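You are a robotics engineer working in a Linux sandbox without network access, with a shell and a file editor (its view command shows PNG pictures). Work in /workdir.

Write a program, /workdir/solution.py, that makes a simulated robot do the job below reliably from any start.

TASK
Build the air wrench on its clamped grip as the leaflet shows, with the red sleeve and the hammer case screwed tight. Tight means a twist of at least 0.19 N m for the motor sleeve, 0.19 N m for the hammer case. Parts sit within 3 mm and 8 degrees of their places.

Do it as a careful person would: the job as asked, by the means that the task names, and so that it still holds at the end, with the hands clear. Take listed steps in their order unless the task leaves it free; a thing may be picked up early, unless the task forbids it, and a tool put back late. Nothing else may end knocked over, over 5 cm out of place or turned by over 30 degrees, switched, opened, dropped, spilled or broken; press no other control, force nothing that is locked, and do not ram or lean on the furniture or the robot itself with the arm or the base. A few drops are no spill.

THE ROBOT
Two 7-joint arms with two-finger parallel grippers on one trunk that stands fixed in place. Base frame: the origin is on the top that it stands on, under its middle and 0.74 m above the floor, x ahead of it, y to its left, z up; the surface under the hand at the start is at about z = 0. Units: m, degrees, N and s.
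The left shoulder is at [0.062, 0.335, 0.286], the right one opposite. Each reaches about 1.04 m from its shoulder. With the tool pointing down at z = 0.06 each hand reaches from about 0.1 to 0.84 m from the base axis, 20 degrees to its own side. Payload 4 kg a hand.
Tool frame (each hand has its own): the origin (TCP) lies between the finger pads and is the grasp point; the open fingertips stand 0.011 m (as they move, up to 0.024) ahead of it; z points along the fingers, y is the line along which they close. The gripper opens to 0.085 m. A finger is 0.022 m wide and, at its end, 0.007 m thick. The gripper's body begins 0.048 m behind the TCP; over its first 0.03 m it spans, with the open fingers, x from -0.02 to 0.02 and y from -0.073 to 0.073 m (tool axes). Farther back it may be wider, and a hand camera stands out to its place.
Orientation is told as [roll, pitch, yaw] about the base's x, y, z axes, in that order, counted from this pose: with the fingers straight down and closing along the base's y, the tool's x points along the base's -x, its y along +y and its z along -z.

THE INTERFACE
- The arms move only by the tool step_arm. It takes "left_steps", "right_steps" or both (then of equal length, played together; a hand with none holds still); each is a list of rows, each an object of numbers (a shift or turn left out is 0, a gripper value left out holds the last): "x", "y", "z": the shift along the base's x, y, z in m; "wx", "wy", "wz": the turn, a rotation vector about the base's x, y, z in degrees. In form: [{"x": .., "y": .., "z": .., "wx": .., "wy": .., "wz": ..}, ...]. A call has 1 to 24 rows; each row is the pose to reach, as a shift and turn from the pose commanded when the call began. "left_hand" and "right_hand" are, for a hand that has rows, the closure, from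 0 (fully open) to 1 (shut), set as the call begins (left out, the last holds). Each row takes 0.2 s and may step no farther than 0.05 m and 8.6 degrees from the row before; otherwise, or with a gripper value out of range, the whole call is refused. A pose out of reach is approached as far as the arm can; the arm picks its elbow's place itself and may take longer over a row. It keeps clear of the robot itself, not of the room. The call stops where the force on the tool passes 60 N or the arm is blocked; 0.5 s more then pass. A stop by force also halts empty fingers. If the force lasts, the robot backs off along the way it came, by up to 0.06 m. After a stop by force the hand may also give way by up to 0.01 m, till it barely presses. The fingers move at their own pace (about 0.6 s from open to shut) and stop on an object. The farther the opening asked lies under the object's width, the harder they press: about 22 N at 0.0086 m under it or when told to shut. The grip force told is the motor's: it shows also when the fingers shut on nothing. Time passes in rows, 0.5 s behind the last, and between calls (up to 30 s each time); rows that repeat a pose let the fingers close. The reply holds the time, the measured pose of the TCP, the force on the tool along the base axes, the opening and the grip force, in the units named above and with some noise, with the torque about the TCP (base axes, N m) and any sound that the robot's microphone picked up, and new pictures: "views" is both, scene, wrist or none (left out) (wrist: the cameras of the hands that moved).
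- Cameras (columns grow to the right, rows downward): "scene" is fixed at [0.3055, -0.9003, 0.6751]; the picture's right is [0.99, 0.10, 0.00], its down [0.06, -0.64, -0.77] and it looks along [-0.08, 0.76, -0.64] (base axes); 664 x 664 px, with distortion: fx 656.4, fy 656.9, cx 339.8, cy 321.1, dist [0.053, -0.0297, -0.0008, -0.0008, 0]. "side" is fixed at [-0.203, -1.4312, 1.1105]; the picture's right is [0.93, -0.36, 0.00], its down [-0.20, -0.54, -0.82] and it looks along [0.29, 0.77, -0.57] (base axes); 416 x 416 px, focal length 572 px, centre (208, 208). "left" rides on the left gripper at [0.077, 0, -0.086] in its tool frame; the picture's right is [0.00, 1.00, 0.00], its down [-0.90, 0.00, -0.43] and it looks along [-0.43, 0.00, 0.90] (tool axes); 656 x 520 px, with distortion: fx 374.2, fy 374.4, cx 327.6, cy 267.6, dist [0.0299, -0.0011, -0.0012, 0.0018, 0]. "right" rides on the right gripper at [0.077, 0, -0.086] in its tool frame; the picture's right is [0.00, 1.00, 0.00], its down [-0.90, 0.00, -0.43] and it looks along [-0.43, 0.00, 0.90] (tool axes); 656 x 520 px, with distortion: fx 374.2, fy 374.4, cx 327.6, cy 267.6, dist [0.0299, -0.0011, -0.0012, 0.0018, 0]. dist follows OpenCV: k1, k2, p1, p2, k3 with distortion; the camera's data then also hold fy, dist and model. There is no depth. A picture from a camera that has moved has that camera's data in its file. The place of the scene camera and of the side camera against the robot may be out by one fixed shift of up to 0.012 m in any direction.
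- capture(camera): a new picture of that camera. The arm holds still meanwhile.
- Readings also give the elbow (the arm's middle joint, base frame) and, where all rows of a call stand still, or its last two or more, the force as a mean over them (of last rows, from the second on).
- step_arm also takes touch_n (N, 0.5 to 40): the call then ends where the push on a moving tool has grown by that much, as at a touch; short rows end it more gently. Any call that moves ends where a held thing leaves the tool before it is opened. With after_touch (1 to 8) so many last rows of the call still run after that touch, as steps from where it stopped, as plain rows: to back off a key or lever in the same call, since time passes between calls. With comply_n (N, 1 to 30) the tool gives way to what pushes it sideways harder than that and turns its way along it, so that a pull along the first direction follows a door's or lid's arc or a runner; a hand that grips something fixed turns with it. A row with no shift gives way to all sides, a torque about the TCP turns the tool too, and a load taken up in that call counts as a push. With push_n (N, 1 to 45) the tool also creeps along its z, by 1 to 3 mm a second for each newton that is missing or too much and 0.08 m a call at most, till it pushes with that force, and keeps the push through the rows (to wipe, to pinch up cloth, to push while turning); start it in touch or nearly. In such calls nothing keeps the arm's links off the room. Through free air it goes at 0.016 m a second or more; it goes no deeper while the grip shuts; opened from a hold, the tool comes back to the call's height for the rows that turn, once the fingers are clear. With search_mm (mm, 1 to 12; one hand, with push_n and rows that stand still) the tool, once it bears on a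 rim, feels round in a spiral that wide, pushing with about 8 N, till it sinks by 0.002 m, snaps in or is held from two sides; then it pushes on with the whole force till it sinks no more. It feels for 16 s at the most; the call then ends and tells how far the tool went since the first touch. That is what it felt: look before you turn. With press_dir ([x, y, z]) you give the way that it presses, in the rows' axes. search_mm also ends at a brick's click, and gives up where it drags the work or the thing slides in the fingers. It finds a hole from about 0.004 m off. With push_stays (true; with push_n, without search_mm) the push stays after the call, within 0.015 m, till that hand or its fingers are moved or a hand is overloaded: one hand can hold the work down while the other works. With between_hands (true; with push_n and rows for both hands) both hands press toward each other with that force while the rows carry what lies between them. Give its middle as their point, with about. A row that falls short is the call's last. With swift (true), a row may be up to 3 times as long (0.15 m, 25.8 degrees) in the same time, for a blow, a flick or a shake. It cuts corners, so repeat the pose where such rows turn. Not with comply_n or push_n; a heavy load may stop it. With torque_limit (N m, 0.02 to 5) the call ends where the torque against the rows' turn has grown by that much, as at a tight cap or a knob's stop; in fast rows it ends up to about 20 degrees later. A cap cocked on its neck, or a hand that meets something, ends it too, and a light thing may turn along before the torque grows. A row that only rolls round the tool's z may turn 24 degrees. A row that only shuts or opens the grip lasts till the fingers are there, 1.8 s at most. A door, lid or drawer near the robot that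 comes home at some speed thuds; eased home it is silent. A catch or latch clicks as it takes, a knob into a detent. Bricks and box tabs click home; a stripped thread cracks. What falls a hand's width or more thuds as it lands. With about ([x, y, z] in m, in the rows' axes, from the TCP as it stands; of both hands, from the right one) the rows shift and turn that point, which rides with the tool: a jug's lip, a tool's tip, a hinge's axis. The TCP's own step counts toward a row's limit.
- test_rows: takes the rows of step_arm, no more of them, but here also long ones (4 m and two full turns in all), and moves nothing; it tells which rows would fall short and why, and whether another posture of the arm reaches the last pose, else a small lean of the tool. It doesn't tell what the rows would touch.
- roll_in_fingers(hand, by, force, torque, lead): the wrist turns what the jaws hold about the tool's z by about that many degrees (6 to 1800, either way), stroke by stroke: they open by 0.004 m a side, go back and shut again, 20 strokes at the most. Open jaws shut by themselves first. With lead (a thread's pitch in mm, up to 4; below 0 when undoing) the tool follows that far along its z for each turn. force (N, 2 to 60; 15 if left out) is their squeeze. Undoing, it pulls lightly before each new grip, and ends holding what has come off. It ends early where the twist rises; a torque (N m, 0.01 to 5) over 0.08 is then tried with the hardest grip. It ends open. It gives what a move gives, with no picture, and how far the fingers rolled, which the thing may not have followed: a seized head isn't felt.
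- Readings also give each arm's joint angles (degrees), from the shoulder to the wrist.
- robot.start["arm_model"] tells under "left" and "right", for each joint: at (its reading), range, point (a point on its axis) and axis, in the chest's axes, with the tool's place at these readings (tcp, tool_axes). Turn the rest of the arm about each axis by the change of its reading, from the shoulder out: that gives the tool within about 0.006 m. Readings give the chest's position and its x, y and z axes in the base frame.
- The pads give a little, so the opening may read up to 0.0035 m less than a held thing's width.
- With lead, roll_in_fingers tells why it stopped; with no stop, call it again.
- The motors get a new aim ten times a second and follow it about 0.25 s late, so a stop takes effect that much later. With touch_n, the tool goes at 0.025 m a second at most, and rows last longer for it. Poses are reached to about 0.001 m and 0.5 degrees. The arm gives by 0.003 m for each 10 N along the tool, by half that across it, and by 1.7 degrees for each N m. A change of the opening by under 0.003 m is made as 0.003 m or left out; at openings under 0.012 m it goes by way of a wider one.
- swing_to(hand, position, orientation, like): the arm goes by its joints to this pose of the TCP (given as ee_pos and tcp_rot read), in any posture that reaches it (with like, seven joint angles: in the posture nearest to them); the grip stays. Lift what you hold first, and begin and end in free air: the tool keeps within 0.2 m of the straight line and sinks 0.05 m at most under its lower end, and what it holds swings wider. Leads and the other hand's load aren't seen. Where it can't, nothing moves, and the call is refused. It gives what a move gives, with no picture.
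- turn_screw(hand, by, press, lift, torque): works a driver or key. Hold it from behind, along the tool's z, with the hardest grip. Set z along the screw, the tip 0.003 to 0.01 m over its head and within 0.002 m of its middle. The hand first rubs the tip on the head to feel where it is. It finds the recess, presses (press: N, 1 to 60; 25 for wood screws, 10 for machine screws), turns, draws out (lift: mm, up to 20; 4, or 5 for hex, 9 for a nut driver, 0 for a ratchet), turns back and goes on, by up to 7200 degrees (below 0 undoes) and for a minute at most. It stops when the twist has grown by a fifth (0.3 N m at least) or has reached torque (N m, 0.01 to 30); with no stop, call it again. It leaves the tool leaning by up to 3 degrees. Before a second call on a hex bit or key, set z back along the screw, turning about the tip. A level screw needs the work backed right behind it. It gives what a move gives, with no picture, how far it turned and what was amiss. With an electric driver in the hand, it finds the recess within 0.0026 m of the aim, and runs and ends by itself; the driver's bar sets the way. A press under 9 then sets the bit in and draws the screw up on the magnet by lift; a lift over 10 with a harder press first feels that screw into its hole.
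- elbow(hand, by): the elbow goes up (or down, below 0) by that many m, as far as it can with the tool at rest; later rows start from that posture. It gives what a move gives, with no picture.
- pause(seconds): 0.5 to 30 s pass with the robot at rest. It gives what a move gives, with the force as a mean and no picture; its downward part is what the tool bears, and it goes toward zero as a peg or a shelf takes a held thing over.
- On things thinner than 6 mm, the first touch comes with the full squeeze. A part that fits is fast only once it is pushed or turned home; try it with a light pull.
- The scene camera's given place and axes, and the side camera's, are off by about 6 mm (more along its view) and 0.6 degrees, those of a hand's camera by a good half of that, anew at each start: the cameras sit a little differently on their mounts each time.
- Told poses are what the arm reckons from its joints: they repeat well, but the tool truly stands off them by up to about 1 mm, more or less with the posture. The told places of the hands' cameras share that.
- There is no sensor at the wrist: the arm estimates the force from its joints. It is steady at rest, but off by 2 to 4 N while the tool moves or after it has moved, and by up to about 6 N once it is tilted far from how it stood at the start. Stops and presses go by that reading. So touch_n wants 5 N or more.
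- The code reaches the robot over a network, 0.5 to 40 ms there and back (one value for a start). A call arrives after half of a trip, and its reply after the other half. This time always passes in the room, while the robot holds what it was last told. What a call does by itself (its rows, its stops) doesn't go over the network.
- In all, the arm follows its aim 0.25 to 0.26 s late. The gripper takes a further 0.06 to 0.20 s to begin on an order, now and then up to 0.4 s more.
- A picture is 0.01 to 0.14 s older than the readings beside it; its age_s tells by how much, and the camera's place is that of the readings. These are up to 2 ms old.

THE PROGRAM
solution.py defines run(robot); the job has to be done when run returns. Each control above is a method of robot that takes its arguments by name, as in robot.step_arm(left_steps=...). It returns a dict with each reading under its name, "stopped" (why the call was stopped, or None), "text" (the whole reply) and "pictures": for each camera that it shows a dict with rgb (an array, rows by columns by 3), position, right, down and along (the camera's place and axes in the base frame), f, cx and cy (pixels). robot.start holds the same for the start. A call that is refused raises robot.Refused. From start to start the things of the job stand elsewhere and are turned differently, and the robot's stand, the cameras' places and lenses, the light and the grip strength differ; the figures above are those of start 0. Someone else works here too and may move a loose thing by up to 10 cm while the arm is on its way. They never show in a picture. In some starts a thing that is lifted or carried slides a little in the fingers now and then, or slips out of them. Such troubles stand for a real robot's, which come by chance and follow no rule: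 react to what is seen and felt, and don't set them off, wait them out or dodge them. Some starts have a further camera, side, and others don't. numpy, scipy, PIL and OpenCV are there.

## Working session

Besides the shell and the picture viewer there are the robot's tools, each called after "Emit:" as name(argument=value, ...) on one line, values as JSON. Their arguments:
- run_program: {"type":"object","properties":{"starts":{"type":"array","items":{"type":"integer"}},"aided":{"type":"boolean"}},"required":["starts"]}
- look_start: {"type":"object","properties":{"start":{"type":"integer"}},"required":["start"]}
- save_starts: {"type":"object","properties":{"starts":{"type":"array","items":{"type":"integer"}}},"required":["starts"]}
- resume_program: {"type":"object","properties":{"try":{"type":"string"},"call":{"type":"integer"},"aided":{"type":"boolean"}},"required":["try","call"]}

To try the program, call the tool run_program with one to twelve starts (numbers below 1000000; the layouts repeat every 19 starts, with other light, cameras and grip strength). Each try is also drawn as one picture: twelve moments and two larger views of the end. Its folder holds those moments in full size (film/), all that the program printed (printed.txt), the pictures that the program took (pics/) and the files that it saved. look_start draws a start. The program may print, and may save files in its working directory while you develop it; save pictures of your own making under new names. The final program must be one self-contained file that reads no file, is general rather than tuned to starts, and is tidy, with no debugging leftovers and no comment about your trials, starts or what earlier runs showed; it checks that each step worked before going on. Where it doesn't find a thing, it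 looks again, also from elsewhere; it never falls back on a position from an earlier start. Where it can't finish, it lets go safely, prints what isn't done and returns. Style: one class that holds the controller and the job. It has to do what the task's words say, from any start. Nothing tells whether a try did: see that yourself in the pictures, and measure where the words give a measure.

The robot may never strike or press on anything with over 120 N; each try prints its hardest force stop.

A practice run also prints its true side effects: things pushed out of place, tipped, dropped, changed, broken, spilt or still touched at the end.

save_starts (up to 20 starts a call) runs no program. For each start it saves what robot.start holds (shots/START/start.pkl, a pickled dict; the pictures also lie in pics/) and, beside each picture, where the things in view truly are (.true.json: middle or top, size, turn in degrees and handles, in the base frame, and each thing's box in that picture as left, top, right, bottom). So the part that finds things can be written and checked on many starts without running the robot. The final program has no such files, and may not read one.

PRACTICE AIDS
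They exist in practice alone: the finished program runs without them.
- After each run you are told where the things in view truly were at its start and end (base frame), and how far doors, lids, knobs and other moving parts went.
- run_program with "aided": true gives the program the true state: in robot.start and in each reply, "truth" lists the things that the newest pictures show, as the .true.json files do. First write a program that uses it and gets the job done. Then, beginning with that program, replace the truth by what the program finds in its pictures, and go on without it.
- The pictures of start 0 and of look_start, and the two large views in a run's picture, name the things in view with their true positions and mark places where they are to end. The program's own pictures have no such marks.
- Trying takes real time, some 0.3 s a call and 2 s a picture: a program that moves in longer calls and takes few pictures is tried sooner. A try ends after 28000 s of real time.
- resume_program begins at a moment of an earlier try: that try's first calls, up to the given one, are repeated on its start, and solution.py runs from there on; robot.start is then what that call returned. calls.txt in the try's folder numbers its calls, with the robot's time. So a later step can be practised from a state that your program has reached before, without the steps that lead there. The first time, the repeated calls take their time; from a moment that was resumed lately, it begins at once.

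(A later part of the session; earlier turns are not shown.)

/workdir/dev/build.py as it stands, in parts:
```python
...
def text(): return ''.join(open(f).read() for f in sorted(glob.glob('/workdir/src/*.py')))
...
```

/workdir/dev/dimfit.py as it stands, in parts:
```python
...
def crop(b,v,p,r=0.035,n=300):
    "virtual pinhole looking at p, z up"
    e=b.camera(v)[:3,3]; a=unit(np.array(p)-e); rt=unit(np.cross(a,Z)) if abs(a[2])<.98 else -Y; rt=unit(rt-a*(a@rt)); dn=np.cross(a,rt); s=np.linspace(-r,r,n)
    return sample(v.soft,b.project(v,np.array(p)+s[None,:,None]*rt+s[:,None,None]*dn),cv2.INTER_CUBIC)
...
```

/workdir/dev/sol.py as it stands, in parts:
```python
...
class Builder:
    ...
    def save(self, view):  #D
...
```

Emit:
run_program(starts=[5001,5002,5003,5004,5005,5006,5007,5008,5009,5010,5011,5012])

```text
start 5001: the program ran to its end; ended at 2027 s after 1066 calls; force stops 0; side effects: none; picture: runs/028_start5001/film.png
truly, at the start (base frame, m): sealed bearing middle [0.263, 0.014, 0.005], turned -15.0 degrees; sealed bearing middle [0.341, 0.02, 0.005], turned 128.0 degrees; bronze end plate middle [0.415, 0.009, 0.006], turned -142.0 degrees; vane rotor middle [0.254, -0.473, 0.041], turned 76.0 degrees; motor cylinder middle [0.258, 0.088, 0.02], turned 30.0 degrees; vane middle [0.34, 0.266, 0.023], turned 9.0 degrees; vane middle [0.346, 0.231, 0.023], turned 9.0 degrees; vane middle [0.351, 0.197, 0.023], turned 9.0 degrees; vane middle [0.357, 0.162, 0.023], turned 9.0 degrees; vane middle [0.362, 0.127, 0.023], turned 9.0 degrees; vane middle [0.368, 0.093, 0.023], turned 9.0 degrees; alloy end plate middle [0.001, 0.13, 0.006], turned 103.0 degrees; hammer cage middle [0.098, -0.052, 0.022], turned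 -15.0 degrees; cam bush middle [0.341, -0.334, 0.006], turned -78.0 degrees; hammer pin middle [0.295, -0.134, 0.015], turned -109.0 degrees; hammer pin middle [0.455, -0.054, 0.015], turned 123.0 degrees
truly, at the end (base frame, m): sealed bearing middle [0.253, -0.075, 0.105], turned -85.0 degrees; sealed bearing middle [0.252, -0.075, 0.043], turned 107.0 degrees; bronze end plate middle [0.253, -0.075, 0.048], turned 99.0 degrees; vane rotor middle [0.252, -0.075, 0.082], turned 156.0 degrees; motor cylinder middle [0.253, -0.075, 0.074], turned 99.0 degrees; vane middle [0.26, -0.085, 0.074], turned -56.0 degrees; vane middle [0.247, -0.087, 0.074], turned -114.0 degrees; vane middle [0.237, -0.076, 0.074], turned 8.0 degrees; vane middle [0.244, -0.064, 0.074], turned 128.0 degrees; vane middle [0.266, -0.073, 0.074], turned 7.0 degrees; vane middle [0.258, -0.062, 0.074], turned 67.0 degrees; alloy end plate middle [0.253, -0.075, 0.1], turned -81.0 degrees; hammer cage middle [0.253, -0.075, 0.132], turned -81.0 degrees; cam bush middle [0.253, -0.075, 0.13], turned -34.0 degrees; hammer pin middle [0.25, -0.06, 0.139], turned -129.0 degrees; hammer pin middle [0.255, -0.091, 0.139], turned 102.0 degrees
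Trying again: the cylinder is not in the fingers
Trying again: the thread doesn't take the sleeve
Trying again: the sleeve is not in the fingers
Trying again: the anvil is not in the fingers
Trying again: the anvil is not in the fingers
Trying again: the anvil sits awry in the fingers
Trying again: the anvil has moved

start 5002: the program ran to its end; ended at 1600 s after 893 calls; force stops 0; side effects: none; picture: runs/028_start5002/film.png
truly, at the start (base frame, m): sealed bearing middle [0.044, 0.231, 0.005], turned 110.0 degrees; sealed bearing middle [0.224, -0.127, 0.005], turned -127.0 degrees; bronze end plate middle [0.415, 0.305, 0.006], turned 43.0 degrees; vane rotor middle [0.361, -0.071, 0.041], turned -12.0 degrees; motor cylinder middle [0.094, 0.156, 0.02], turned 142.0 degrees; vane middle [0.29, 0.316, 0.023], turned 9.0 degrees; vane middle [0.296, 0.281, 0.023], turned 9.0 degrees; vane middle [0.301, 0.247, 0.023], turned 9.0 degrees; vane middle [0.307, 0.212, 0.023], turned 9.0 degrees; vane middle [0.312, 0.177, 0.023], turned 9.0 degrees; vane middle [0.318, 0.143, 0.023], turned 9.0 degrees; alloy end plate middle [0.153, 0.04, 0.006], turned 74.0 degrees; hammer cage middle [0.21, 0.22, 0.022], turned -110.0 degrees; cam bush middle [0.182, -0.209, 0.006], turned 113.0 degrees; hammer pin middle [0.217, 0.029, 0.015], turned -61.0 degrees; hammer pin middle [0.431, -0.159, 0.015], turned -70.0 degrees
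truly, at the end (base frame, m): sealed bearing middle [0.203, -0.025, 0.105], turned -141.0 degrees; sealed bearing middle [0.203, -0.025, 0.043], turned -134.0 degrees; bronze end plate middle [0.203, -0.025, 0.048], turned -81.0 degrees; vane rotor middle [0.203, -0.025, 0.082], turned -20.0 degrees; motor cylinder middle [0.203, -0.025, 0.074], turned -81.0 degrees; alloy end plate middle [0.203, -0.025, 0.1], turned 99.0 degrees; hammer cage middle [0.203, -0.025, 0.132], turned -82.0 degrees; cam bush middle [0.203, -0.025, 0.13], turned 90.0 degrees; drive anvil middle [0.203, -0.025, 0.169], turned 99.0 degrees; motor sleeve middle [0.202, -0.025, 0.075], turned 14.0 degrees; hammer case middle [0.202, -0.025, 0.149], turned 50.0 degrees; green cell middle [0.308, -0.543, 0.025], turned -81.0 degrees; green cell middle [0.301, -0.501, 0.025], turned -81.0 degrees; green cell middle [0.361, -0.534, 0.025], turned -81.0 degrees; green cell middle [0.354, -0.493, 0.025], turned -81.0 degrees; green cell middle [0.314, -0.584, 0.025], turned -81.0 degrees
Trying again: the bearing is not in the fingers
Trying again: the bearing is not in the fingers
Trying again: the sleeve is not in the fingers
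Trying again: the anvil is not in the fingers

start 5003: the program ran to its end; ended at 1671 s after 885 calls; force stops 0; side effects: none; picture: runs/028_start5003/film.png
truly, at the start (base frame, m): sealed bearing middle [0.339, 0.2, 0.005], turned 79.0 degrees; sealed bearing middle [0.207, 0.018, 0.005], turned -35.0 degrees; bronze end plate middle [0.459, -0.171, 0.006], turned -10.0 degrees; vane rotor middle [0.37, -0.233, 0.041], turned -106.0 degrees; motor cylinder middle [0.35, 0.004, 0.02], turned -97.0 degrees; vane middle [0.39, 0.216, 0.023], turned 9.0 degrees; vane middle [0.396, 0.181, 0.023], turned 9.0 degrees; vane middle [0.401, 0.147, 0.023], turned 9.0 degrees; vane middle [0.407, 0.112, 0.023], turned 9.0 degrees; vane middle [0.412, 0.077, 0.023], turned 9.0 degrees; vane middle [0.418, 0.043, 0.023], turned 9.0 degrees; alloy end plate middle [0.19, 0.24, 0.006], turned 59.0 degrees; hammer cage middle [0.311, -0.33, 0.022], turned -57.0 degrees; cam bush middle [0.26, -0.552, 0.006], turned 112.0 degrees; hammer pin middle [0.424, -0.268, 0.015], turned -62.0 degrees; hammer pin middle [0.454, -0.119, 0.015], turned 73.0 degrees
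truly, at the end (base frame, m): sealed bearing middle [0.302, -0.125, 0.105], turned 41.0 degrees; sealed bearing middle [0.303, -0.125, 0.043], turned -45.0 degrees; bronze end plate middle [0.303, -0.125, 0.048], turned -81.0 degrees; vane rotor middle [0.303, -0.125, 0.082], turned -74.0 degrees; motor cylinder middle [0.303, -0.125, 0.074], turned -81.0 degrees; vane middle [0.317, -0.121, 0.074], turned 14.0 degrees; vane middle [0.306, -0.111, 0.074], turned -105.0 degrees; vane middle [0.293, -0.115, 0.074], turned -45.0 degrees; vane middle [0.287, -0.13, 0.074], turned 14.0 degrees; vane middle [0.299, -0.139, 0.074], turned -105.0 degrees; vane middle [0.312, -0.134, 0.074], turned -45.0 degrees; alloy end plate middle [0.302, -0.125, 0.1], turned 98.0 degrees; hammer cage middle [0.302, -0.125, 0.132], turned -81.0 degrees; cam bush middle [0.302, -0.124, 0.13], turned -164.0 degrees; hammer pin middle [0.305, -0.14, 0.139], turned -43.0 degrees; hammer pin middle [0.3, -0.109, 0.139], turned 170.0 degrees
Trying again: the vane is not in the fingers
Trying again: the alloy plate is not where it was
Trying again: the anvil has moved

start 5004: the program ran to its end; ended at 1466 s after 838 calls; force stops 0; side effects: none; picture: runs/028_start5004/film.png
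truly, at the start (base frame, m): sealed bearing middle [0.363, -0.035, 0.005], turned 141.0 degrees; sealed bearing middle [0.363, 0.106, 0.005], turned -178.0 degrees; bronze end plate middle [0.237, 0.293, 0.006], turned 11.0 degrees; vane rotor middle [0.438, 0.096, 0.041], turned -136.0 degrees; motor cylinder middle [0.135, 0.149, 0.02], turned -95.0 degrees; vane middle [0.34, 0.366, 0.023], turned 9.0 degrees; vane middle [0.346, 0.331, 0.023], turned 9.0 degrees; vane middle [0.351, 0.297, 0.023], turned 9.0 degrees; vane middle [0.357, 0.262, 0.023], turned 9.0 degrees; vane middle [0.362, 0.227, 0.023], turned 9.0 degrees; vane middle [0.368, 0.193, 0.023], turned 9.0 degrees; alloy end plate middle [0.057, 0.223, 0.006], turned 81.0 degrees; hammer cage middle [0.263, 0.212, 0.022], turned -143.0 degrees; cam bush middle [0.381, -0.35, 0.006], turned 74.0 degrees; hammer pin middle [0.207, 0.022, 0.015], turned 14.0 degrees; hammer pin middle [0.182, -0.047, 0.015], turned -171.0 degrees
truly, at the end (base frame, m): sealed bearing middle [0.252, 0.026, 0.043], turned 129.0 degrees; sealed bearing middle [0.252, 0.025, 0.105], turned -159.0 degrees; bronze end plate middle [0.252, 0.026, 0.048], turned 99.0 degrees; vane rotor middle [0.252, 0.025, 0.082], turned -142.0 degrees; motor cylinder middle [0.253, 0.026, 0.074], turned -81.0 degrees; alloy end plate middle [0.252, 0.026, 0.1], turned -82.0 degrees; hammer cage middle [0.253, 0.026, 0.132], turned -81.0 degrees; cam bush middle [0.253, 0.026, 0.13], turned 132.0 degrees; drive anvil middle [0.253, 0.025, 0.169], turned -81.0 degrees; motor sleeve middle [0.252, 0.025, 0.075], turned 19.0 degrees; hammer case middle [0.252, 0.025, 0.149], turned 64.0 degrees; green cell middle [0.364, -0.534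, 0.025], turned -81.0 degrees; green cell middle [0.358, -0.493, 0.025], turned -81.0 degrees; green cell middle [0.371, -0.576, 0.025], turned -81.0 degrees; green cell middle [0.351, -0.451, 0.025], turned -81.0 degrees; green cell middle [0.418, -0.526, 0.025], turned -81.0 degrees
Trying again: the bronze plate is not in the fingers
Trying again: the vane is not in the fingers
Trying again: the anvil stood out of line

start 5005: the program ran to its end; ended at 1332 s after 765 calls; force stops 0; side effects: none; picture: runs/028_start5005/film.png
truly, at the start (base frame, m): sealed bearing middle [0.302, 0.36, 0.005], turned -139.0 degrees; sealed bearing middle [0.276, 0.085, 0.005], turned 19.0 degrees; bronze end plate middle [0.182, 0.116, 0.006], turned -10.0 degrees; vane rotor middle [0.555, -0.385, 0.041], turned -146.0 degrees; motor cylinder middle [0.088, 0.087, 0.02], turned -36.0 degrees; vane middle [0.34, 0.316, 0.023], turned 9.0 degrees; vane middle [0.346, 0.281, 0.023], turned 9.0 degrees; vane middle [0.351, 0.247, 0.023], turned 9.0 degrees; vane middle [0.357, 0.212, 0.023], turned 9.0 degrees; vane middle [0.362, 0.177, 0.023], turned 9.0 degrees; vane middle [0.368, 0.143, 0.023], turned 9.0 degrees; alloy end plate middle [0.23, 0.276, 0.006], turned -5.0 degrees; hammer cage middle [0.438, -0.021, 0.022], turned -60.0 degrees; cam bush middle [0.47, -0.099, 0.006], turned 169.0 degrees; hammer pin middle [0.347, -0.347, 0.015], turned -98.0 degrees; hammer pin middle [0.316, -0.092, 0.015], turned 73.0 degrees
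truly, at the end (base frame, m): sealed bearing middle [0.253, -0.025, 0.105], turned 180.0 degrees; sealed bearing middle [0.252, -0.025, 0.043], turned 58.0 degrees; bronze end plate middle [0.252, -0.025, 0.048], turned 99.0 degrees; vane rotor middle [0.252, -0.025, 0.082], turned -82.0 degrees; motor cylinder middle [0.253, -0.025, 0.074], turned -82.0 degrees; alloy end plate middle [0.253, -0.025, 0.1], turned 99.0 degrees; hammer cage middle [0.253, -0.025, 0.132], turned -81.0 degrees; cam bush middle [0.252, -0.025, 0.13], turned 178.0 degrees; cam spring middle [0.252, -0.025, 0.145], turned -126.0 degrees; drive anvil middle [0.252, -0.025, 0.169], turned -81.0 degrees; motor sleeve middle [0.252, -0.025, 0.075], turned 101.0 degrees; hammer case middle [0.252, -0.025, 0.149], turned -120.0 degrees; green cell middle [0.351, -0.501, 0.025], turned -81.0 degrees; green cell middle [0.358, -0.543, 0.025], turned -81.0 degrees; green cell middle [0.364, -0.584, 0.025], turned -81.0 degrees; green cell middle [0.405, -0.493, 0.025], turned -81.0 degrees
Trying again: the anvil has moved

start 5006: the program ran to its end; ended at 1770 s after 965 calls; force stops 0; side effects: none; picture: runs/028_start5006/film.png
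truly, at the start (base frame, m): sealed bearing middle [0.431, 0.049, 0.005], turned -27.0 degrees; sealed bearing middle [0.4, 0.363, 0.005], turned -68.0 degrees; bronze end plate middle [0.166, 0.37, 0.006], turned 65.0 degrees; vane rotor middle [0.129, -0.23, 0.041], turned -72.0 degrees; motor cylinder middle [0.272, 0.191, 0.02], turned -127.0 degrees; vane middle [0.34, 0.366, 0.023], turned 9.0 degrees; vane middle [0.346, 0.331, 0.023], turned 9.0 degrees; vane middle [0.351, 0.297, 0.023], turned 9.0 degrees; vane middle [0.357, 0.262, 0.023], turned 9.0 degrees; vane middle [0.362, 0.227, 0.023], turned 9.0 degrees; vane middle [0.368, 0.193, 0.023], turned 9.0 degrees; alloy end plate middle [0.184, 0.143, 0.006], turned -15.0 degrees; hammer cage middle [0.565, -0.184, 0.022], turned 152.0 degrees; cam bush middle [0.197, 0.041, 0.006], turned -142.0 degrees; hammer pin middle [0.396, -0.012, 0.015], turned 17.0 degrees; hammer pin middle [0.482, -0.172, 0.015], turned 62.0 degrees
truly, at the end (base frame, m): sealed bearing middle [0.253, 0.025, 0.043], turned -77.0 degrees; vane rotor middle [0.252, 0.025, 0.082], turned 162.0 degrees; motor cylinder middle [0.252, 0.025, 0.074], turned -81.0 degrees; vane middle [0.239, 0.022, 0.074], turned -169.0 degrees; vane middle [0.257, 0.038, 0.074], turned 71.0 degrees; alloy end plate middle [0.253, 0.025, 0.1], turned -81.0 degrees; hammer cage middle [0.253, 0.025, 0.132], turned -81.0 degrees; hammer pin middle [0.255, 0.009, 0.139], turned 35.0 degrees; hammer pin middle [0.25, 0.04, 0.139], turned 115.0 degrees; cam spring middle [0.252, 0.025, 0.145], turned 81.0 degrees; drive anvil middle [0.253, 0.025, 0.169], turned -79.0 degrees; motor sleeve middle [0.252, 0.025, 0.075], turned -180.0 degrees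; hammer case middle [0.252, 0.025, 0.149], turned -43.0 degrees; green cell middle [0.364, -0.534, 0.025], turned -81.0 degrees; green cell middle [0.358, -0.493, 0.025], turned -81.0 degrees; green cell middle [0.371, -0.576, 0.025], turned -81.0 degrees
Trying again: the thread doesn't take the sleeve
Trying again: the anvil has moved

start 5007: the program ran to its end; ended at 1637 s after 894 calls; force stops 0; side effects: none; picture: runs/028_start5007/film.png
truly, at the start (base frame, m): sealed bearing middle [0.313, -0.037, 0.005], turned -123.0 degrees; sealed bearing middle [0.083, 0.169, 0.005], turned 150.0 degrees; bronze end plate middle [0.454, 0.403, 0.006], turned 141.0 degrees; vane rotor middle [0.294, -0.229, 0.041], turned -88.0 degrees; motor cylinder middle [0.435, 0.258, 0.02], turned 50.0 degrees; vane middle [0.34, 0.366, 0.023], turned 9.0 degrees; vane middle [0.346, 0.331, 0.023], turned 9.0 degrees; vane middle [0.351, 0.297, 0.023], turned 9.0 degrees; vane middle [0.357, 0.262, 0.023], turned 9.0 degrees; vane middle [0.362, 0.227, 0.023], turned 9.0 degrees; vane middle [0.368, 0.193, 0.023], turned 9.0 degrees; alloy end plate middle [0.172, 0.295, 0.006], turned -80.0 degrees; hammer cage middle [0.361, -0.257, 0.022], turned 88.0 degrees; cam bush middle [0.158, -0.092, 0.006], turned 130.0 degrees; hammer pin middle [0.295, -0.35, 0.015], turned 4.0 degrees; hammer pin middle [0.319, -0.125, 0.015], turned 128.0 degrees
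truly, at the end (base frame, m): sealed bearing middle [0.252, 0.026, 0.043], turned -111.0 degrees; sealed bearing middle [0.252, 0.026, 0.105], turned -131.0 degrees; bronze end plate middle [0.252, 0.026, 0.048], turned 99.0 degrees; vane rotor middle [0.252, 0.026, 0.082], turned -84.0 degrees; motor cylinder middle [0.252, 0.026, 0.074], turned -81.0 degrees; vane middle [0.266, 0.027, 0.074], turned 7.0 degrees; alloy end plate middle [0.252, 0.026, 0.1], turned 99.0 degrees; hammer cage middle [0.252, 0.026, 0.132], turned 99.0 degrees; cam bush middle [0.253, 0.026, 0.13], turned 152.0 degrees; cam spring middle [0.252, 0.026, 0.145], turned 154.0 degrees; drive anvil middle [0.252, 0.026, 0.169], turned -80.0 degrees; motor sleeve middle [0.252, 0.025, 0.075], turned -24.0 degrees; hammer case middle [0.252, 0.025, 0.149], turned -31.0 degrees; green cell middle [0.364, -0.534, 0.025], turned -81.0 degrees; green cell middle [0.358, -0.493, 0.025], turned -81.0 degrees; green cell middle [0.371, -0.576, 0.025], turned -81.0 degrees
Trying again: the bearing is not in the fingers
Trying again: the anvil is not in the fingers
Trying again: the case is not in the fingers

start 5008: the program ran to its end; ended at 1410 s after 801 calls; force stops 0; side effects: none; picture: runs/028_start5008/film.png
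truly, at the start (base frame, m): sealed bearing middle [0.429, 0.087, 0.005], turned 21.0 degrees; sealed bearing middle [0.428, 0.2, 0.005], turned 173.0 degrees; bronze end plate middle [0.248, 0.247, 0.006], turned 146.0 degrees; vane rotor middle [0.388, -0.014, 0.041], turned -67.0 degrees; motor cylinder middle [0.164, 0.264, 0.02], turned -164.0 degrees; vane middle [0.34, 0.366, 0.023], turned 9.0 degrees; vane middle [0.346, 0.331, 0.023], turned 9.0 degrees; vane middle [0.351, 0.297, 0.023], turned 9.0 degrees; vane middle [0.357, 0.262, 0.023], turned 9.0 degrees; vane middle [0.362, 0.227, 0.023], turned 9.0 degrees; vane middle [0.368, 0.193, 0.023], turned 9.0 degrees; alloy end plate middle [0.139, 0.016, 0.006], turned -161.0 degrees; hammer cage middle [0.274, 0.158, 0.022], turned 9.0 degrees; cam bush middle [0.352, 0.099, 0.006], turned -163.0 degrees; hammer pin middle [0.313, -0.023, 0.015], turned -106.0 degrees; hammer pin middle [0.285, -0.147, 0.015], turned -49.0 degrees
truly, at the end (base frame, m): sealed bearing middle [0.252, 0.025, 0.105], turned 111.0 degrees; sealed bearing middle [0.252, 0.025, 0.043], turned 122.0 degrees; bronze end plate middle [0.252, 0.025, 0.048], turned -81.0 degrees; vane rotor middle [0.252, 0.025, 0.082], turned -22.0 degrees; motor cylinder middle [0.253, 0.025, 0.074], turned -81.0 degrees; alloy end plate middle [0.252, 0.025, 0.1], turned -81.0 degrees; hammer cage middle [0.252, 0.025, 0.132], turned -81.0 degrees; cam bush middle [0.252, 0.025, 0.13], turned -149.0 degrees; cam spring middle [0.252, 0.025, 0.145], turned -103.0 degrees; drive anvil middle [0.253, 0.025, 0.169], turned -82.0 degrees; motor sleeve middle [0.252, 0.025, 0.075], turned 66.0 degrees; hammer case middle [0.252, 0.025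, 0.149], turned -71.0 degrees; green cell middle [0.364, -0.534, 0.025], turned -81.0 degrees; green cell middle [0.358, -0.493, 0.025], turned -81.0 degrees; green cell middle [0.371, -0.576, 0.025], turned -81.0 degrees; green cell middle [0.351, -0.451, 0.025], turned -81.0 degrees
Trying again: the alloy plate is not in the fingers
Trying again: the bearing is not where it was

start 5009: the program ran to its end; ended at 1554 s after 894 calls; force stops 0; side effects: none; picture: runs/028_start5009/film.png
truly, at the start (base frame, m): sealed bearing middle [0.153, 0.332, 0.005], turned 93.0 degrees; sealed bearing middle [0.163, 0.509, 0.005], turned -51.0 degrees; bronze end plate middle [0.109, 0.225, 0.006], turned 57.0 degrees; vane rotor middle [0.334, -0.013, 0.041], turned -171.0 degrees; motor cylinder middle [0.22, 0.425, 0.02], turned 84.0 degrees; vane middle [0.34, 0.466, 0.023], turned 9.0 degrees; vane middle [0.346, 0.431, 0.023], turned 9.0 degrees; vane middle [0.351, 0.397, 0.023], turned 9.0 degrees; vane middle [0.357, 0.362, 0.023], turned 9.0 degrees; vane middle [0.362, 0.327, 0.023], turned 9.0 degrees; vane middle [0.368, 0.293, 0.023], turned 9.0 degrees; alloy end plate middle [0.164, 0.09, 0.006], turned 69.0 degrees; hammer cage middle [0.256, -0.051, 0.022], turned 1.0 degrees; cam bush middle [0.374, 0.225, 0.006], turned -99.0 degrees; hammer pin middle [0.439, 0.125, 0.015], turned 6.0 degrees; hammer pin middle [0.426, 0.196, 0.015], turned 1.0 degrees
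truly, at the end (base frame, m): sealed bearing middle [0.253, 0.125, 0.105], turned 92.0 degrees; bronze end plate middle [0.252, 0.125, 0.048], turned 99.0 degrees; vane rotor middle [0.253, 0.125, 0.082], turned 159.0 degrees; motor cylinder middle [0.253, 0.125, 0.074], turned -81.0 degrees; vane middle [0.266, 0.127, 0.074], turned 8.0 degrees; alloy end plate middle [0.253, 0.125, 0.1], turned 99.0 degrees; hammer cage middle [0.252, 0.125, 0.132], turned 99.0 degrees; cam bush middle [0.252, 0.125, 0.13], turned -103.0 degrees; cam spring middle [0.253, 0.124, 0.145], turned 121.0 degrees; drive anvil middle [0.252, 0.125, 0.169], turned -81.0 degrees; motor sleeve middle [0.252, 0.125, 0.075], turned 70.0 degrees; hammer case middle [0.252, 0.125, 0.149], turned -40.0 degrees; green cell middle [0.377, -0.517, 0.025], turned -81.0 degrees; green cell middle [0.371, -0.476, 0.025], turned -81.0 degrees; green cell middle [0.364, -0.434, 0.025], turned -81.0 degrees; green cell middle [0.431, -0.509, 0.025], turned -81.0 degrees
Trying again: the rotor is not where it was
Trying again: the rotor has moved
Trying again: the sleeve has moved
Trying again: the anvil stood out of line

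start 5010: the program ran to its end; ended at 1904 s after 837 calls; force stops 0; side effects: aw sleeve on the floor; picture: runs/028_start5010/film.png
truly, at the start (base frame, m): sealed bearing middle [0.272, 0.189, 0.005], turned 168.0 degrees; sealed bearing middle [0.198, -0.049, 0.005], turned 4.0 degrees; bronze end plate middle [0.108, -0.11, 0.006], turned -146.0 degrees; vane rotor middle [0.188, -0.311, 0.041], turned -37.0 degrees; motor cylinder middle [0.254, 0.069, 0.02], turned -115.0 degrees; vane middle [0.39, 0.216, 0.023], turned 9.0 degrees; vane middle [0.396, 0.181, 0.023], turned 9.0 degrees; vane middle [0.401, 0.147, 0.023], turned 9.0 degrees; vane middle [0.407, 0.112, 0.023], turned 9.0 degrees; vane middle [0.412, 0.077, 0.023], turned 9.0 degrees; vane middle [0.418, 0.043, 0.023], turned 9.0 degrees; alloy end plate middle [0.283, -0.017, 0.006], turned 74.0 degrees; hammer cage middle [0.606, -0.348, 0.022], turned 166.0 degrees; cam bush middle [0.329, -0.18, 0.006], turned -153.0 degrees; hammer pin middle [0.327, -0.373, 0.015], turned 173.0 degrees; hammer pin middle [0.324, -0.401, 0.015], turned 39.0 degrees
truly, at the end (base frame, m): sealed bearing middle [0.303, -0.125, 0.105], turned 126.0 degrees; sealed bearing middle [0.302, -0.125, 0.043], turned -7.0 degrees; bronze end plate middle [0.303, -0.125, 0.048], turned -81.0 degrees; vane rotor middle [0.302, -0.125, 0.082], turned -84.0 degrees; motor cylinder middle [0.303, -0.125, 0.074], turned -81.0 degrees; vane middle [0.288, -0.127, 0.074], turned 8.0 degrees; vane middle [0.297, -0.137, 0.074], turned -112.0 degrees; vane middle [0.308, -0.112, 0.074], turned 66.0 degrees; vane middle [0.315, -0.123, 0.074], turned 6.0 degrees; alloy end plate middle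 [0.303, -0.125, 0.1], turned -81.0 degrees; hammer cage middle [0.606, -0.348, 0.022], turned 166.0 degrees; cam bush middle [0.381, -0.28, 0.006], turned -92.0 degrees; hammer pin middle [0.327, -0.373, 0.015], turned 173.0 degrees; hammer pin middle [0.324, -0.401, 0.015], turned 39.0 degrees; cam spring middle [0.302, -0.301, 0.009], turned 21.0 degrees; drive anvil middle [0.443, -0.042, 0.013], turned 133.0 degrees
Trying again: the vane is not in the fingers
Trying again: the vane is not in the fingers
Trying again: the vane is not in the fingers
Trying again: the bearing is not between the fingers
Trying again: the thread doesn't take the sleeve
Trying again: the sleeve is not in the fingers
Gave up: the sleeve is nowhere to be seen. Not built in: sleeve, cage, pin, pin, bush, spring, anvil, case.

start 5011: the program ran to its end; ended at 1731 s after 960 calls; force stops 0; side effects: none; picture: runs/028_start5011/film.png
truly, at the start (base frame, m): sealed bearing middle [0.511, -0.11, 0.005], turned 90.0 degrees; sealed bearing middle [0.122, 0.102, 0.005], turned -171.0 degrees; bronze end plate middle [0.316, -0.012, 0.006], turned -128.0 degrees; vane rotor middle [0.214, -0.136, 0.041], turned 26.0 degrees; motor cylinder middle [0.472, 0.278, 0.02], turned 26.0 degrees; vane middle [0.39, 0.216, 0.023], turned 9.0 degrees; vane middle [0.396, 0.181, 0.023], turned 9.0 degrees; vane middle [0.401, 0.147, 0.023], turned 9.0 degrees; vane middle [0.407, 0.112, 0.023], turned 9.0 degrees; vane middle [0.412, 0.077, 0.023], turned 9.0 degrees; vane middle [0.418, 0.043, 0.023], turned 9.0 degrees; alloy end plate middle [0.492, 0.066, 0.006], turned -98.0 degrees; hammer cage middle [0.161, -0.289, 0.022], turned 29.0 degrees; cam bush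 middle [0.418, -0.306, 0.006], turned -88.0 degrees; hammer pin middle [0.426, -0.356, 0.015], turned -118.0 degrees; hammer pin middle [0.213, -0.419, 0.015], turned 48.0 degrees
truly, at the end (base frame, m): sealed bearing middle [0.302, -0.124, 0.043], turned -5.0 degrees; vane rotor middle [0.302, -0.125, 0.082], turned 33.0 degrees; motor cylinder middle [0.302, -0.125, 0.074], turned -81.0 degrees; vane middle [0.295, -0.113, 0.074], turned -55.0 degrees; vane middle [0.287, -0.125, 0.074], turned 3.0 degrees; vane middle [0.297, -0.136, 0.074], turned -115.0 degrees; vane middle [0.31, -0.136, 0.074], turned -59.0 degrees; vane middle [0.317, -0.124, 0.074], turned 4.0 degrees; vane middle [0.308, -0.113, 0.074], turned -116.0 degrees; alloy end plate middle [0.303, -0.125, 0.1], turned -81.0 degrees; hammer cage middle [0.302, -0.124, 0.132], turned 98.0 degrees; cam bush middle [0.302, -0.125, 0.13], turned -44.0 degrees; hammer pin middle [0.305, -0.14, 0.139], turned -85.0 degrees; hammer pin middle [0.3, -0.109, 0.139], turned 115.0 degrees; cam spring middle [0.302, -0.125, 0.145], turned -26.0 degrees; drive anvil middle [0.303, -0.125, 0.169], turned -81.0 degrees
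Trying again: the bearing is not where it was
Trying again: the thread doesn't take the sleeve
Trying again: the anvil has moved
Trying again: the anvil stood out of line

start 5012: the program ran to its end; ended at 1676 s after 920 calls; force stops 0; side effects: none; picture: runs/028_start5012/film.png
truly, at the start (base frame, m): sealed bearing middle [0.313, 0.104, 0.005], turned 41.0 degrees; sealed bearing middle [0.47, 0.265, 0.005], turned 177.0 degrees; bronze end plate middle [0.101, 0.202, 0.006], turned -29.0 degrees; vane rotor middle [0.541, -0.348, 0.041], turned -105.0 degrees; motor cylinder middle [0.274, 0.246, 0.02], turned 155.0 degrees; vane middle [0.34, 0.266, 0.023], turned 9.0 degrees; vane middle [0.346, 0.231, 0.023], turned 9.0 degrees; vane middle [0.351, 0.197, 0.023], turned 9.0 degrees; vane middle [0.357, 0.162, 0.023], turned 9.0 degrees; vane middle [0.362, 0.127, 0.023], turned 9.0 degrees; vane middle [0.368, 0.093, 0.023], turned 9.0 degrees; alloy end plate middle [0.417, 0.043, 0.006], turned -157.0 degrees; hammer cage middle [0.216, 0.123, 0.022], turned -101.0 degrees; cam bush middle [0.308, -0.331, 0.006], turned -149.0 degrees; hammer pin middle [0.382, -0.461, 0.015], turned -62.0 degrees; hammer pin middle [0.536, -0.3, 0.015], turned 55.0 degrees
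truly, at the end (base frame, m): sealed bearing middle [0.252, -0.075, 0.105], turned 52.0 degrees; bronze end plate middle [0.252, -0.075, 0.048], turned 99.0 degrees; vane rotor middle [0.252, -0.075, 0.082], turned -23.0 degrees; motor cylinder middle [0.253, -0.075, 0.074], turned 99.0 degrees; vane middle [0.266, -0.073, 0.074], turned 7.0 degrees; vane middle [0.257, -0.062, 0.074], turned -110.0 degrees; vane middle [0.237, -0.077, 0.074], turned 8.0 degrees; vane middle [0.243, -0.064, 0.074], turned -52.0 degrees; alloy end plate middle [0.253, -0.074, 0.1], turned 99.0 degrees; hammer cage middle [0.252, -0.074, 0.132], turned -81.0 degrees; cam bush middle [0.252, -0.074, 0.13], turned -141.0 degrees; hammer pin middle [0.255, -0.089, 0.139], turned 105.0 degrees; cam spring middle [0.252, -0.073, 0.145], turned 143.0 degrees; drive anvil middle [0.252, -0.074, 0.169], turned -82.0 degrees; motor sleeve middle [0.252, -0.075, 0.075], turned 21.0 degrees; hammer case middle [0.252, -0.075, 0.149], turned -30.0 degrees
Trying again: the bronze plate is not in the fingers
Trying again: the thread doesn't take the sleeve
Trying again: the anvil has moved
```

View /workdir/runs/028_start5010/film.png

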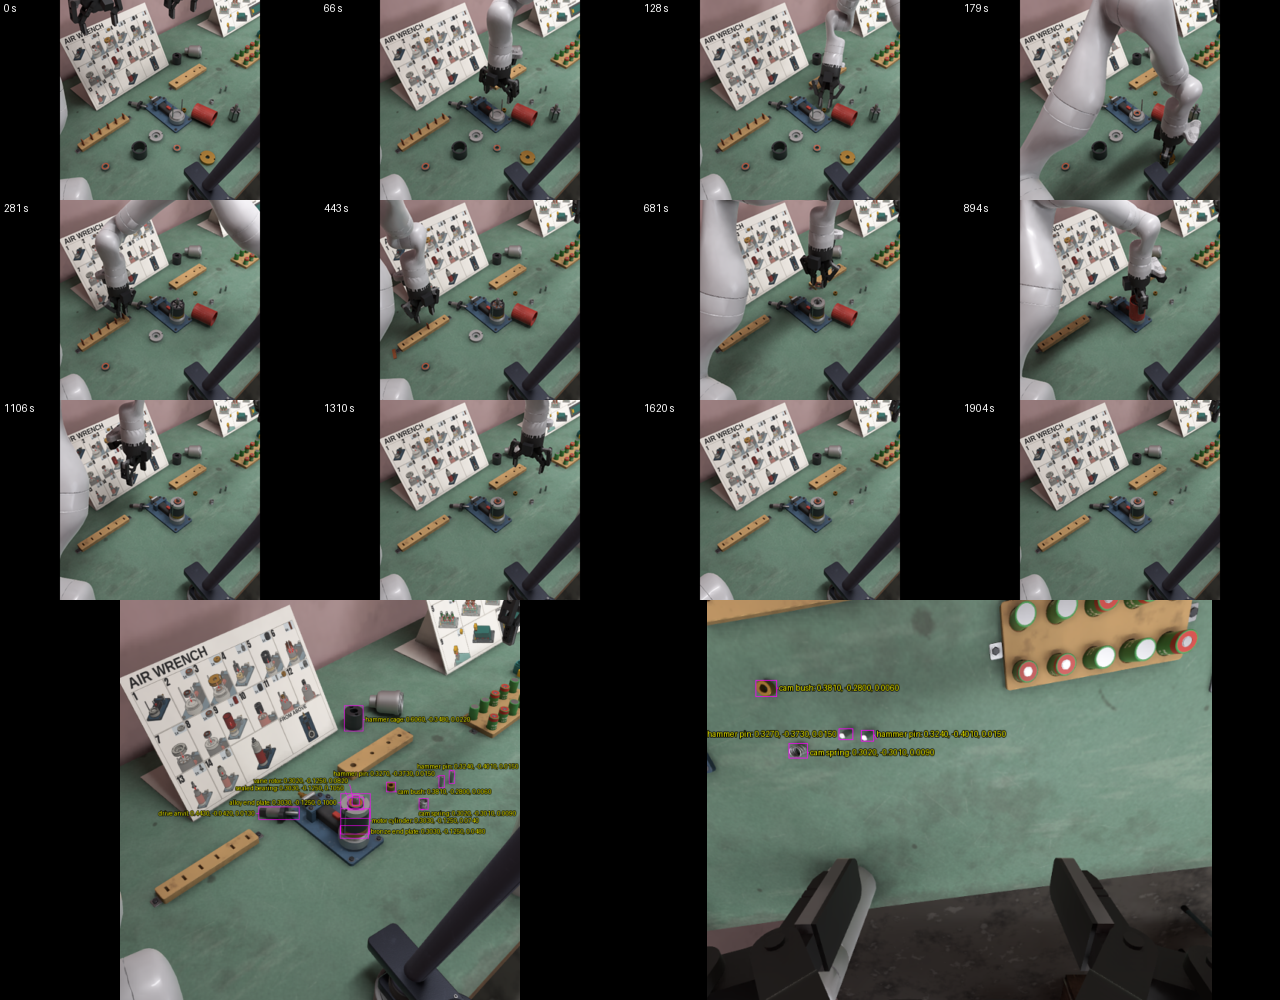

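```bash
cd /workdir; cp solution.py solution_v9_final.py; cp -r src src_v9; ls runs/028_start5010 runs/028_start5010/film; ls runs/028_start5010/pics | wc -l; cat runs/028_start5010/printed.txt; grep -n "roll_in\|search" runs/028_start5010/calls.txt | cut -c1-260 | head -40
```

```text
runs/028_start5010:
calls.txt
film
film.png
pics
printed.txt
solution.py

runs/028_start5010/film:
00_0s.png
01_66s.png
02_128s.png
03_179s.png
04_281s.png
05_443s.png
06_681s.png
07_894s.png
08_1106s.png
09_1310s.png
10_1620s.png
11_1904s.png
392
Trying again: the vane is not in the fingers
Trying again: the vane is not in the fingers
Trying again: the vane is not in the fingers
Trying again: the bearing is not between the fingers
Trying again: the thread doesn't take the sleeve
Trying again: the sleeve is not in the fingers
Gave up: the sleeve is nowhere to be seen. Not built in: sleeve, cage, pin, pin, bush, spring, anvil, case.
487:487 800.0 s roll_in_fingers
489:489 807.8 s roll_in_fingers
494:494 817.8 s roll_in_fingers
498:498 826.9 s roll_in_fingers
503:503 836.8 s roll_in_fingers
508:508 846.8 s roll_in_fingers
513:513 856.6 s roll_in_fingers
515:515 864.3 s roll_in_fingers
520:520 874.2 s roll_in_fingers
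525:525 884.2 s roll_in_fingers
530:530 894.0 s roll_in_fingers
535:535 904.0 s roll_in_fingers
540:540 913.8 s roll_in_fingers
544:544 922.6 s roll_in_fingers
548:548 931.7 s roll_in_fingers
550:550 939.6 s roll_in_fingers
552:552 947.3 s roll_in_fingers
557:557 957.5 s roll_in_fingers
559:559 965.4 s roll_in_fingers
564:564 975.2 s roll_in_fingers
```

```bash
cd /workdir; sed -n '560,620p' runs/028_start5010/calls.txt | cut -c1-200; ls runs/028_start5010/pics | sed -n '200,300p' | tr '\n' ' '; python3 - <<'EOF'
from PIL import Image, ImageDraw
import glob
ims=[]
for s in range(5001,5013):
    im=Image.open(f'/workdir/runs/028_start{s}/film.png').convert('RGB').crop((120,600,520,1000))
    ImageDraw.Draw(im).text((4,4),str(s),fill='yellow')
    ims.append(im)
W=Image.new('RGB',(1600,1200))
for i,im in enumerate(ims): W.paste(im,((i%4)*400,(i//4)*400))
W.save('/workdir/my/ends.png')
EOF
```

```text
560 967.1 s step_arm
561 967.8 s step_arm
562 968.5 s step_arm
563 969.2 s step_arm
564 975.2 s roll_in_fingers
565 976.1 s step_arm
566 977.7 s step_arm
567 979.8 s step_arm
568 983.7 s step_arm
569 985.2 s step_arm
570 986.2 s step_arm
571 988.9 s swing_to
572 990.0 s step_arm
573 990.0 s capture
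574 991.1 s step_arm
575 992.4 s step_arm
576 994.5 s step_arm
577 995.4 s step_arm
578 997.5 s step_arm
579 1001.9 s swing_to
580 1002.8 s step_arm
581 1002.8 s capture
582 1004.1 s step_arm
583 1006.8 s step_arm
584 1008.2 s step_arm
585 1009.9 s step_arm
586 1011.1 s step_arm
587 1020.1 s swing_to
588 1021.2 s step_arm
589 1021.2 s capture
590 1023.1 s step_arm
591 1025.1 s step_arm
592 1027.3 s step_arm
593 1028.7 s step_arm
594 1030.4 s step_arm
595 1031.8 s step_arm
596 1039.3 s swing_to
597 1040.2 s step_arm
598 1040.2 s capture
599 1041.5 s step_arm
600 1043.8 s step_arm
601 1045.4 s step_arm
602 1047.3 s step_arm
603 1048.5 s step_arm
604 1053.8 s swing_to
605 1059.2 s swing_to
606 1060.2 s step_arm
607 1060.2 s capture
608 1061.3 s step_arm
609 1062.6 s step_arm
610 1064.8 s step_arm
611 1066.2 s step_arm
612 1068.3 s step_arm
613 1077.0 s swing_to
614 1078.1 s step_arm
615 1078.1 s capture
616 1079.4 s step_arm
617 1081.3 s step_arm
618 1082.7 s step_arm
619 1084.4 s step_arm
620 1085.6 s step_arm
653_left.png 664_left.json 664_left.png 672_left.json 672_left.png 683_left.json 683_left.png 685_left.json 685_left.png 688_left.json 688_left.png 690_left.json 690_left.png 692_left.json 692_left.png 694_left.json 694_left.png 696_left.json 696_left.png 698_left.json 698_left.png 701_left.json 701_left.png 703_left.json 703_left.png 705_left.json 705_left.png 707_left.json 707_left.png 709_left.json 709_left.png 711_left.json 711_left.png 713_left.json 713_left.png 718_right.json 718_right.png 720_right.json 720_right.png 722_right.json 722_right.png 724_right.json 724_right.png 728_right.json 728_right.png 731_right.json 731_right.png 733_right.json 733_right.png 736_right.json 736_right.png 738_right.json 738_right.png 740_right.json 740_right.png 742_right.json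 742_right.png 745_left.json 745_left.png 747_left.json 747_left.png 749_left.json 749_left.png 752_left.json 752_left.png 754_left.json 754_left.png 756_left.json 756_left.png 758_left.json 758_left.png 760_left.json 760_left.png 762_left.json 762_left.png 765_right.json 765_right.png 769_right.json 769_right.png 773_right.json 773_right.png 777_right.json 777_right.png 779_right.json 779_right.png 781_right.json 781_right.png 784_left.json 784_left.png 786_left.json 786_left.png 789_left.json 789_left.png 791_left.json 791_left.png 793_left.json 793_left.png 795_left.json 795_left.png 798_right.json 798_right.png 
```

View /workdir/my/ends.png

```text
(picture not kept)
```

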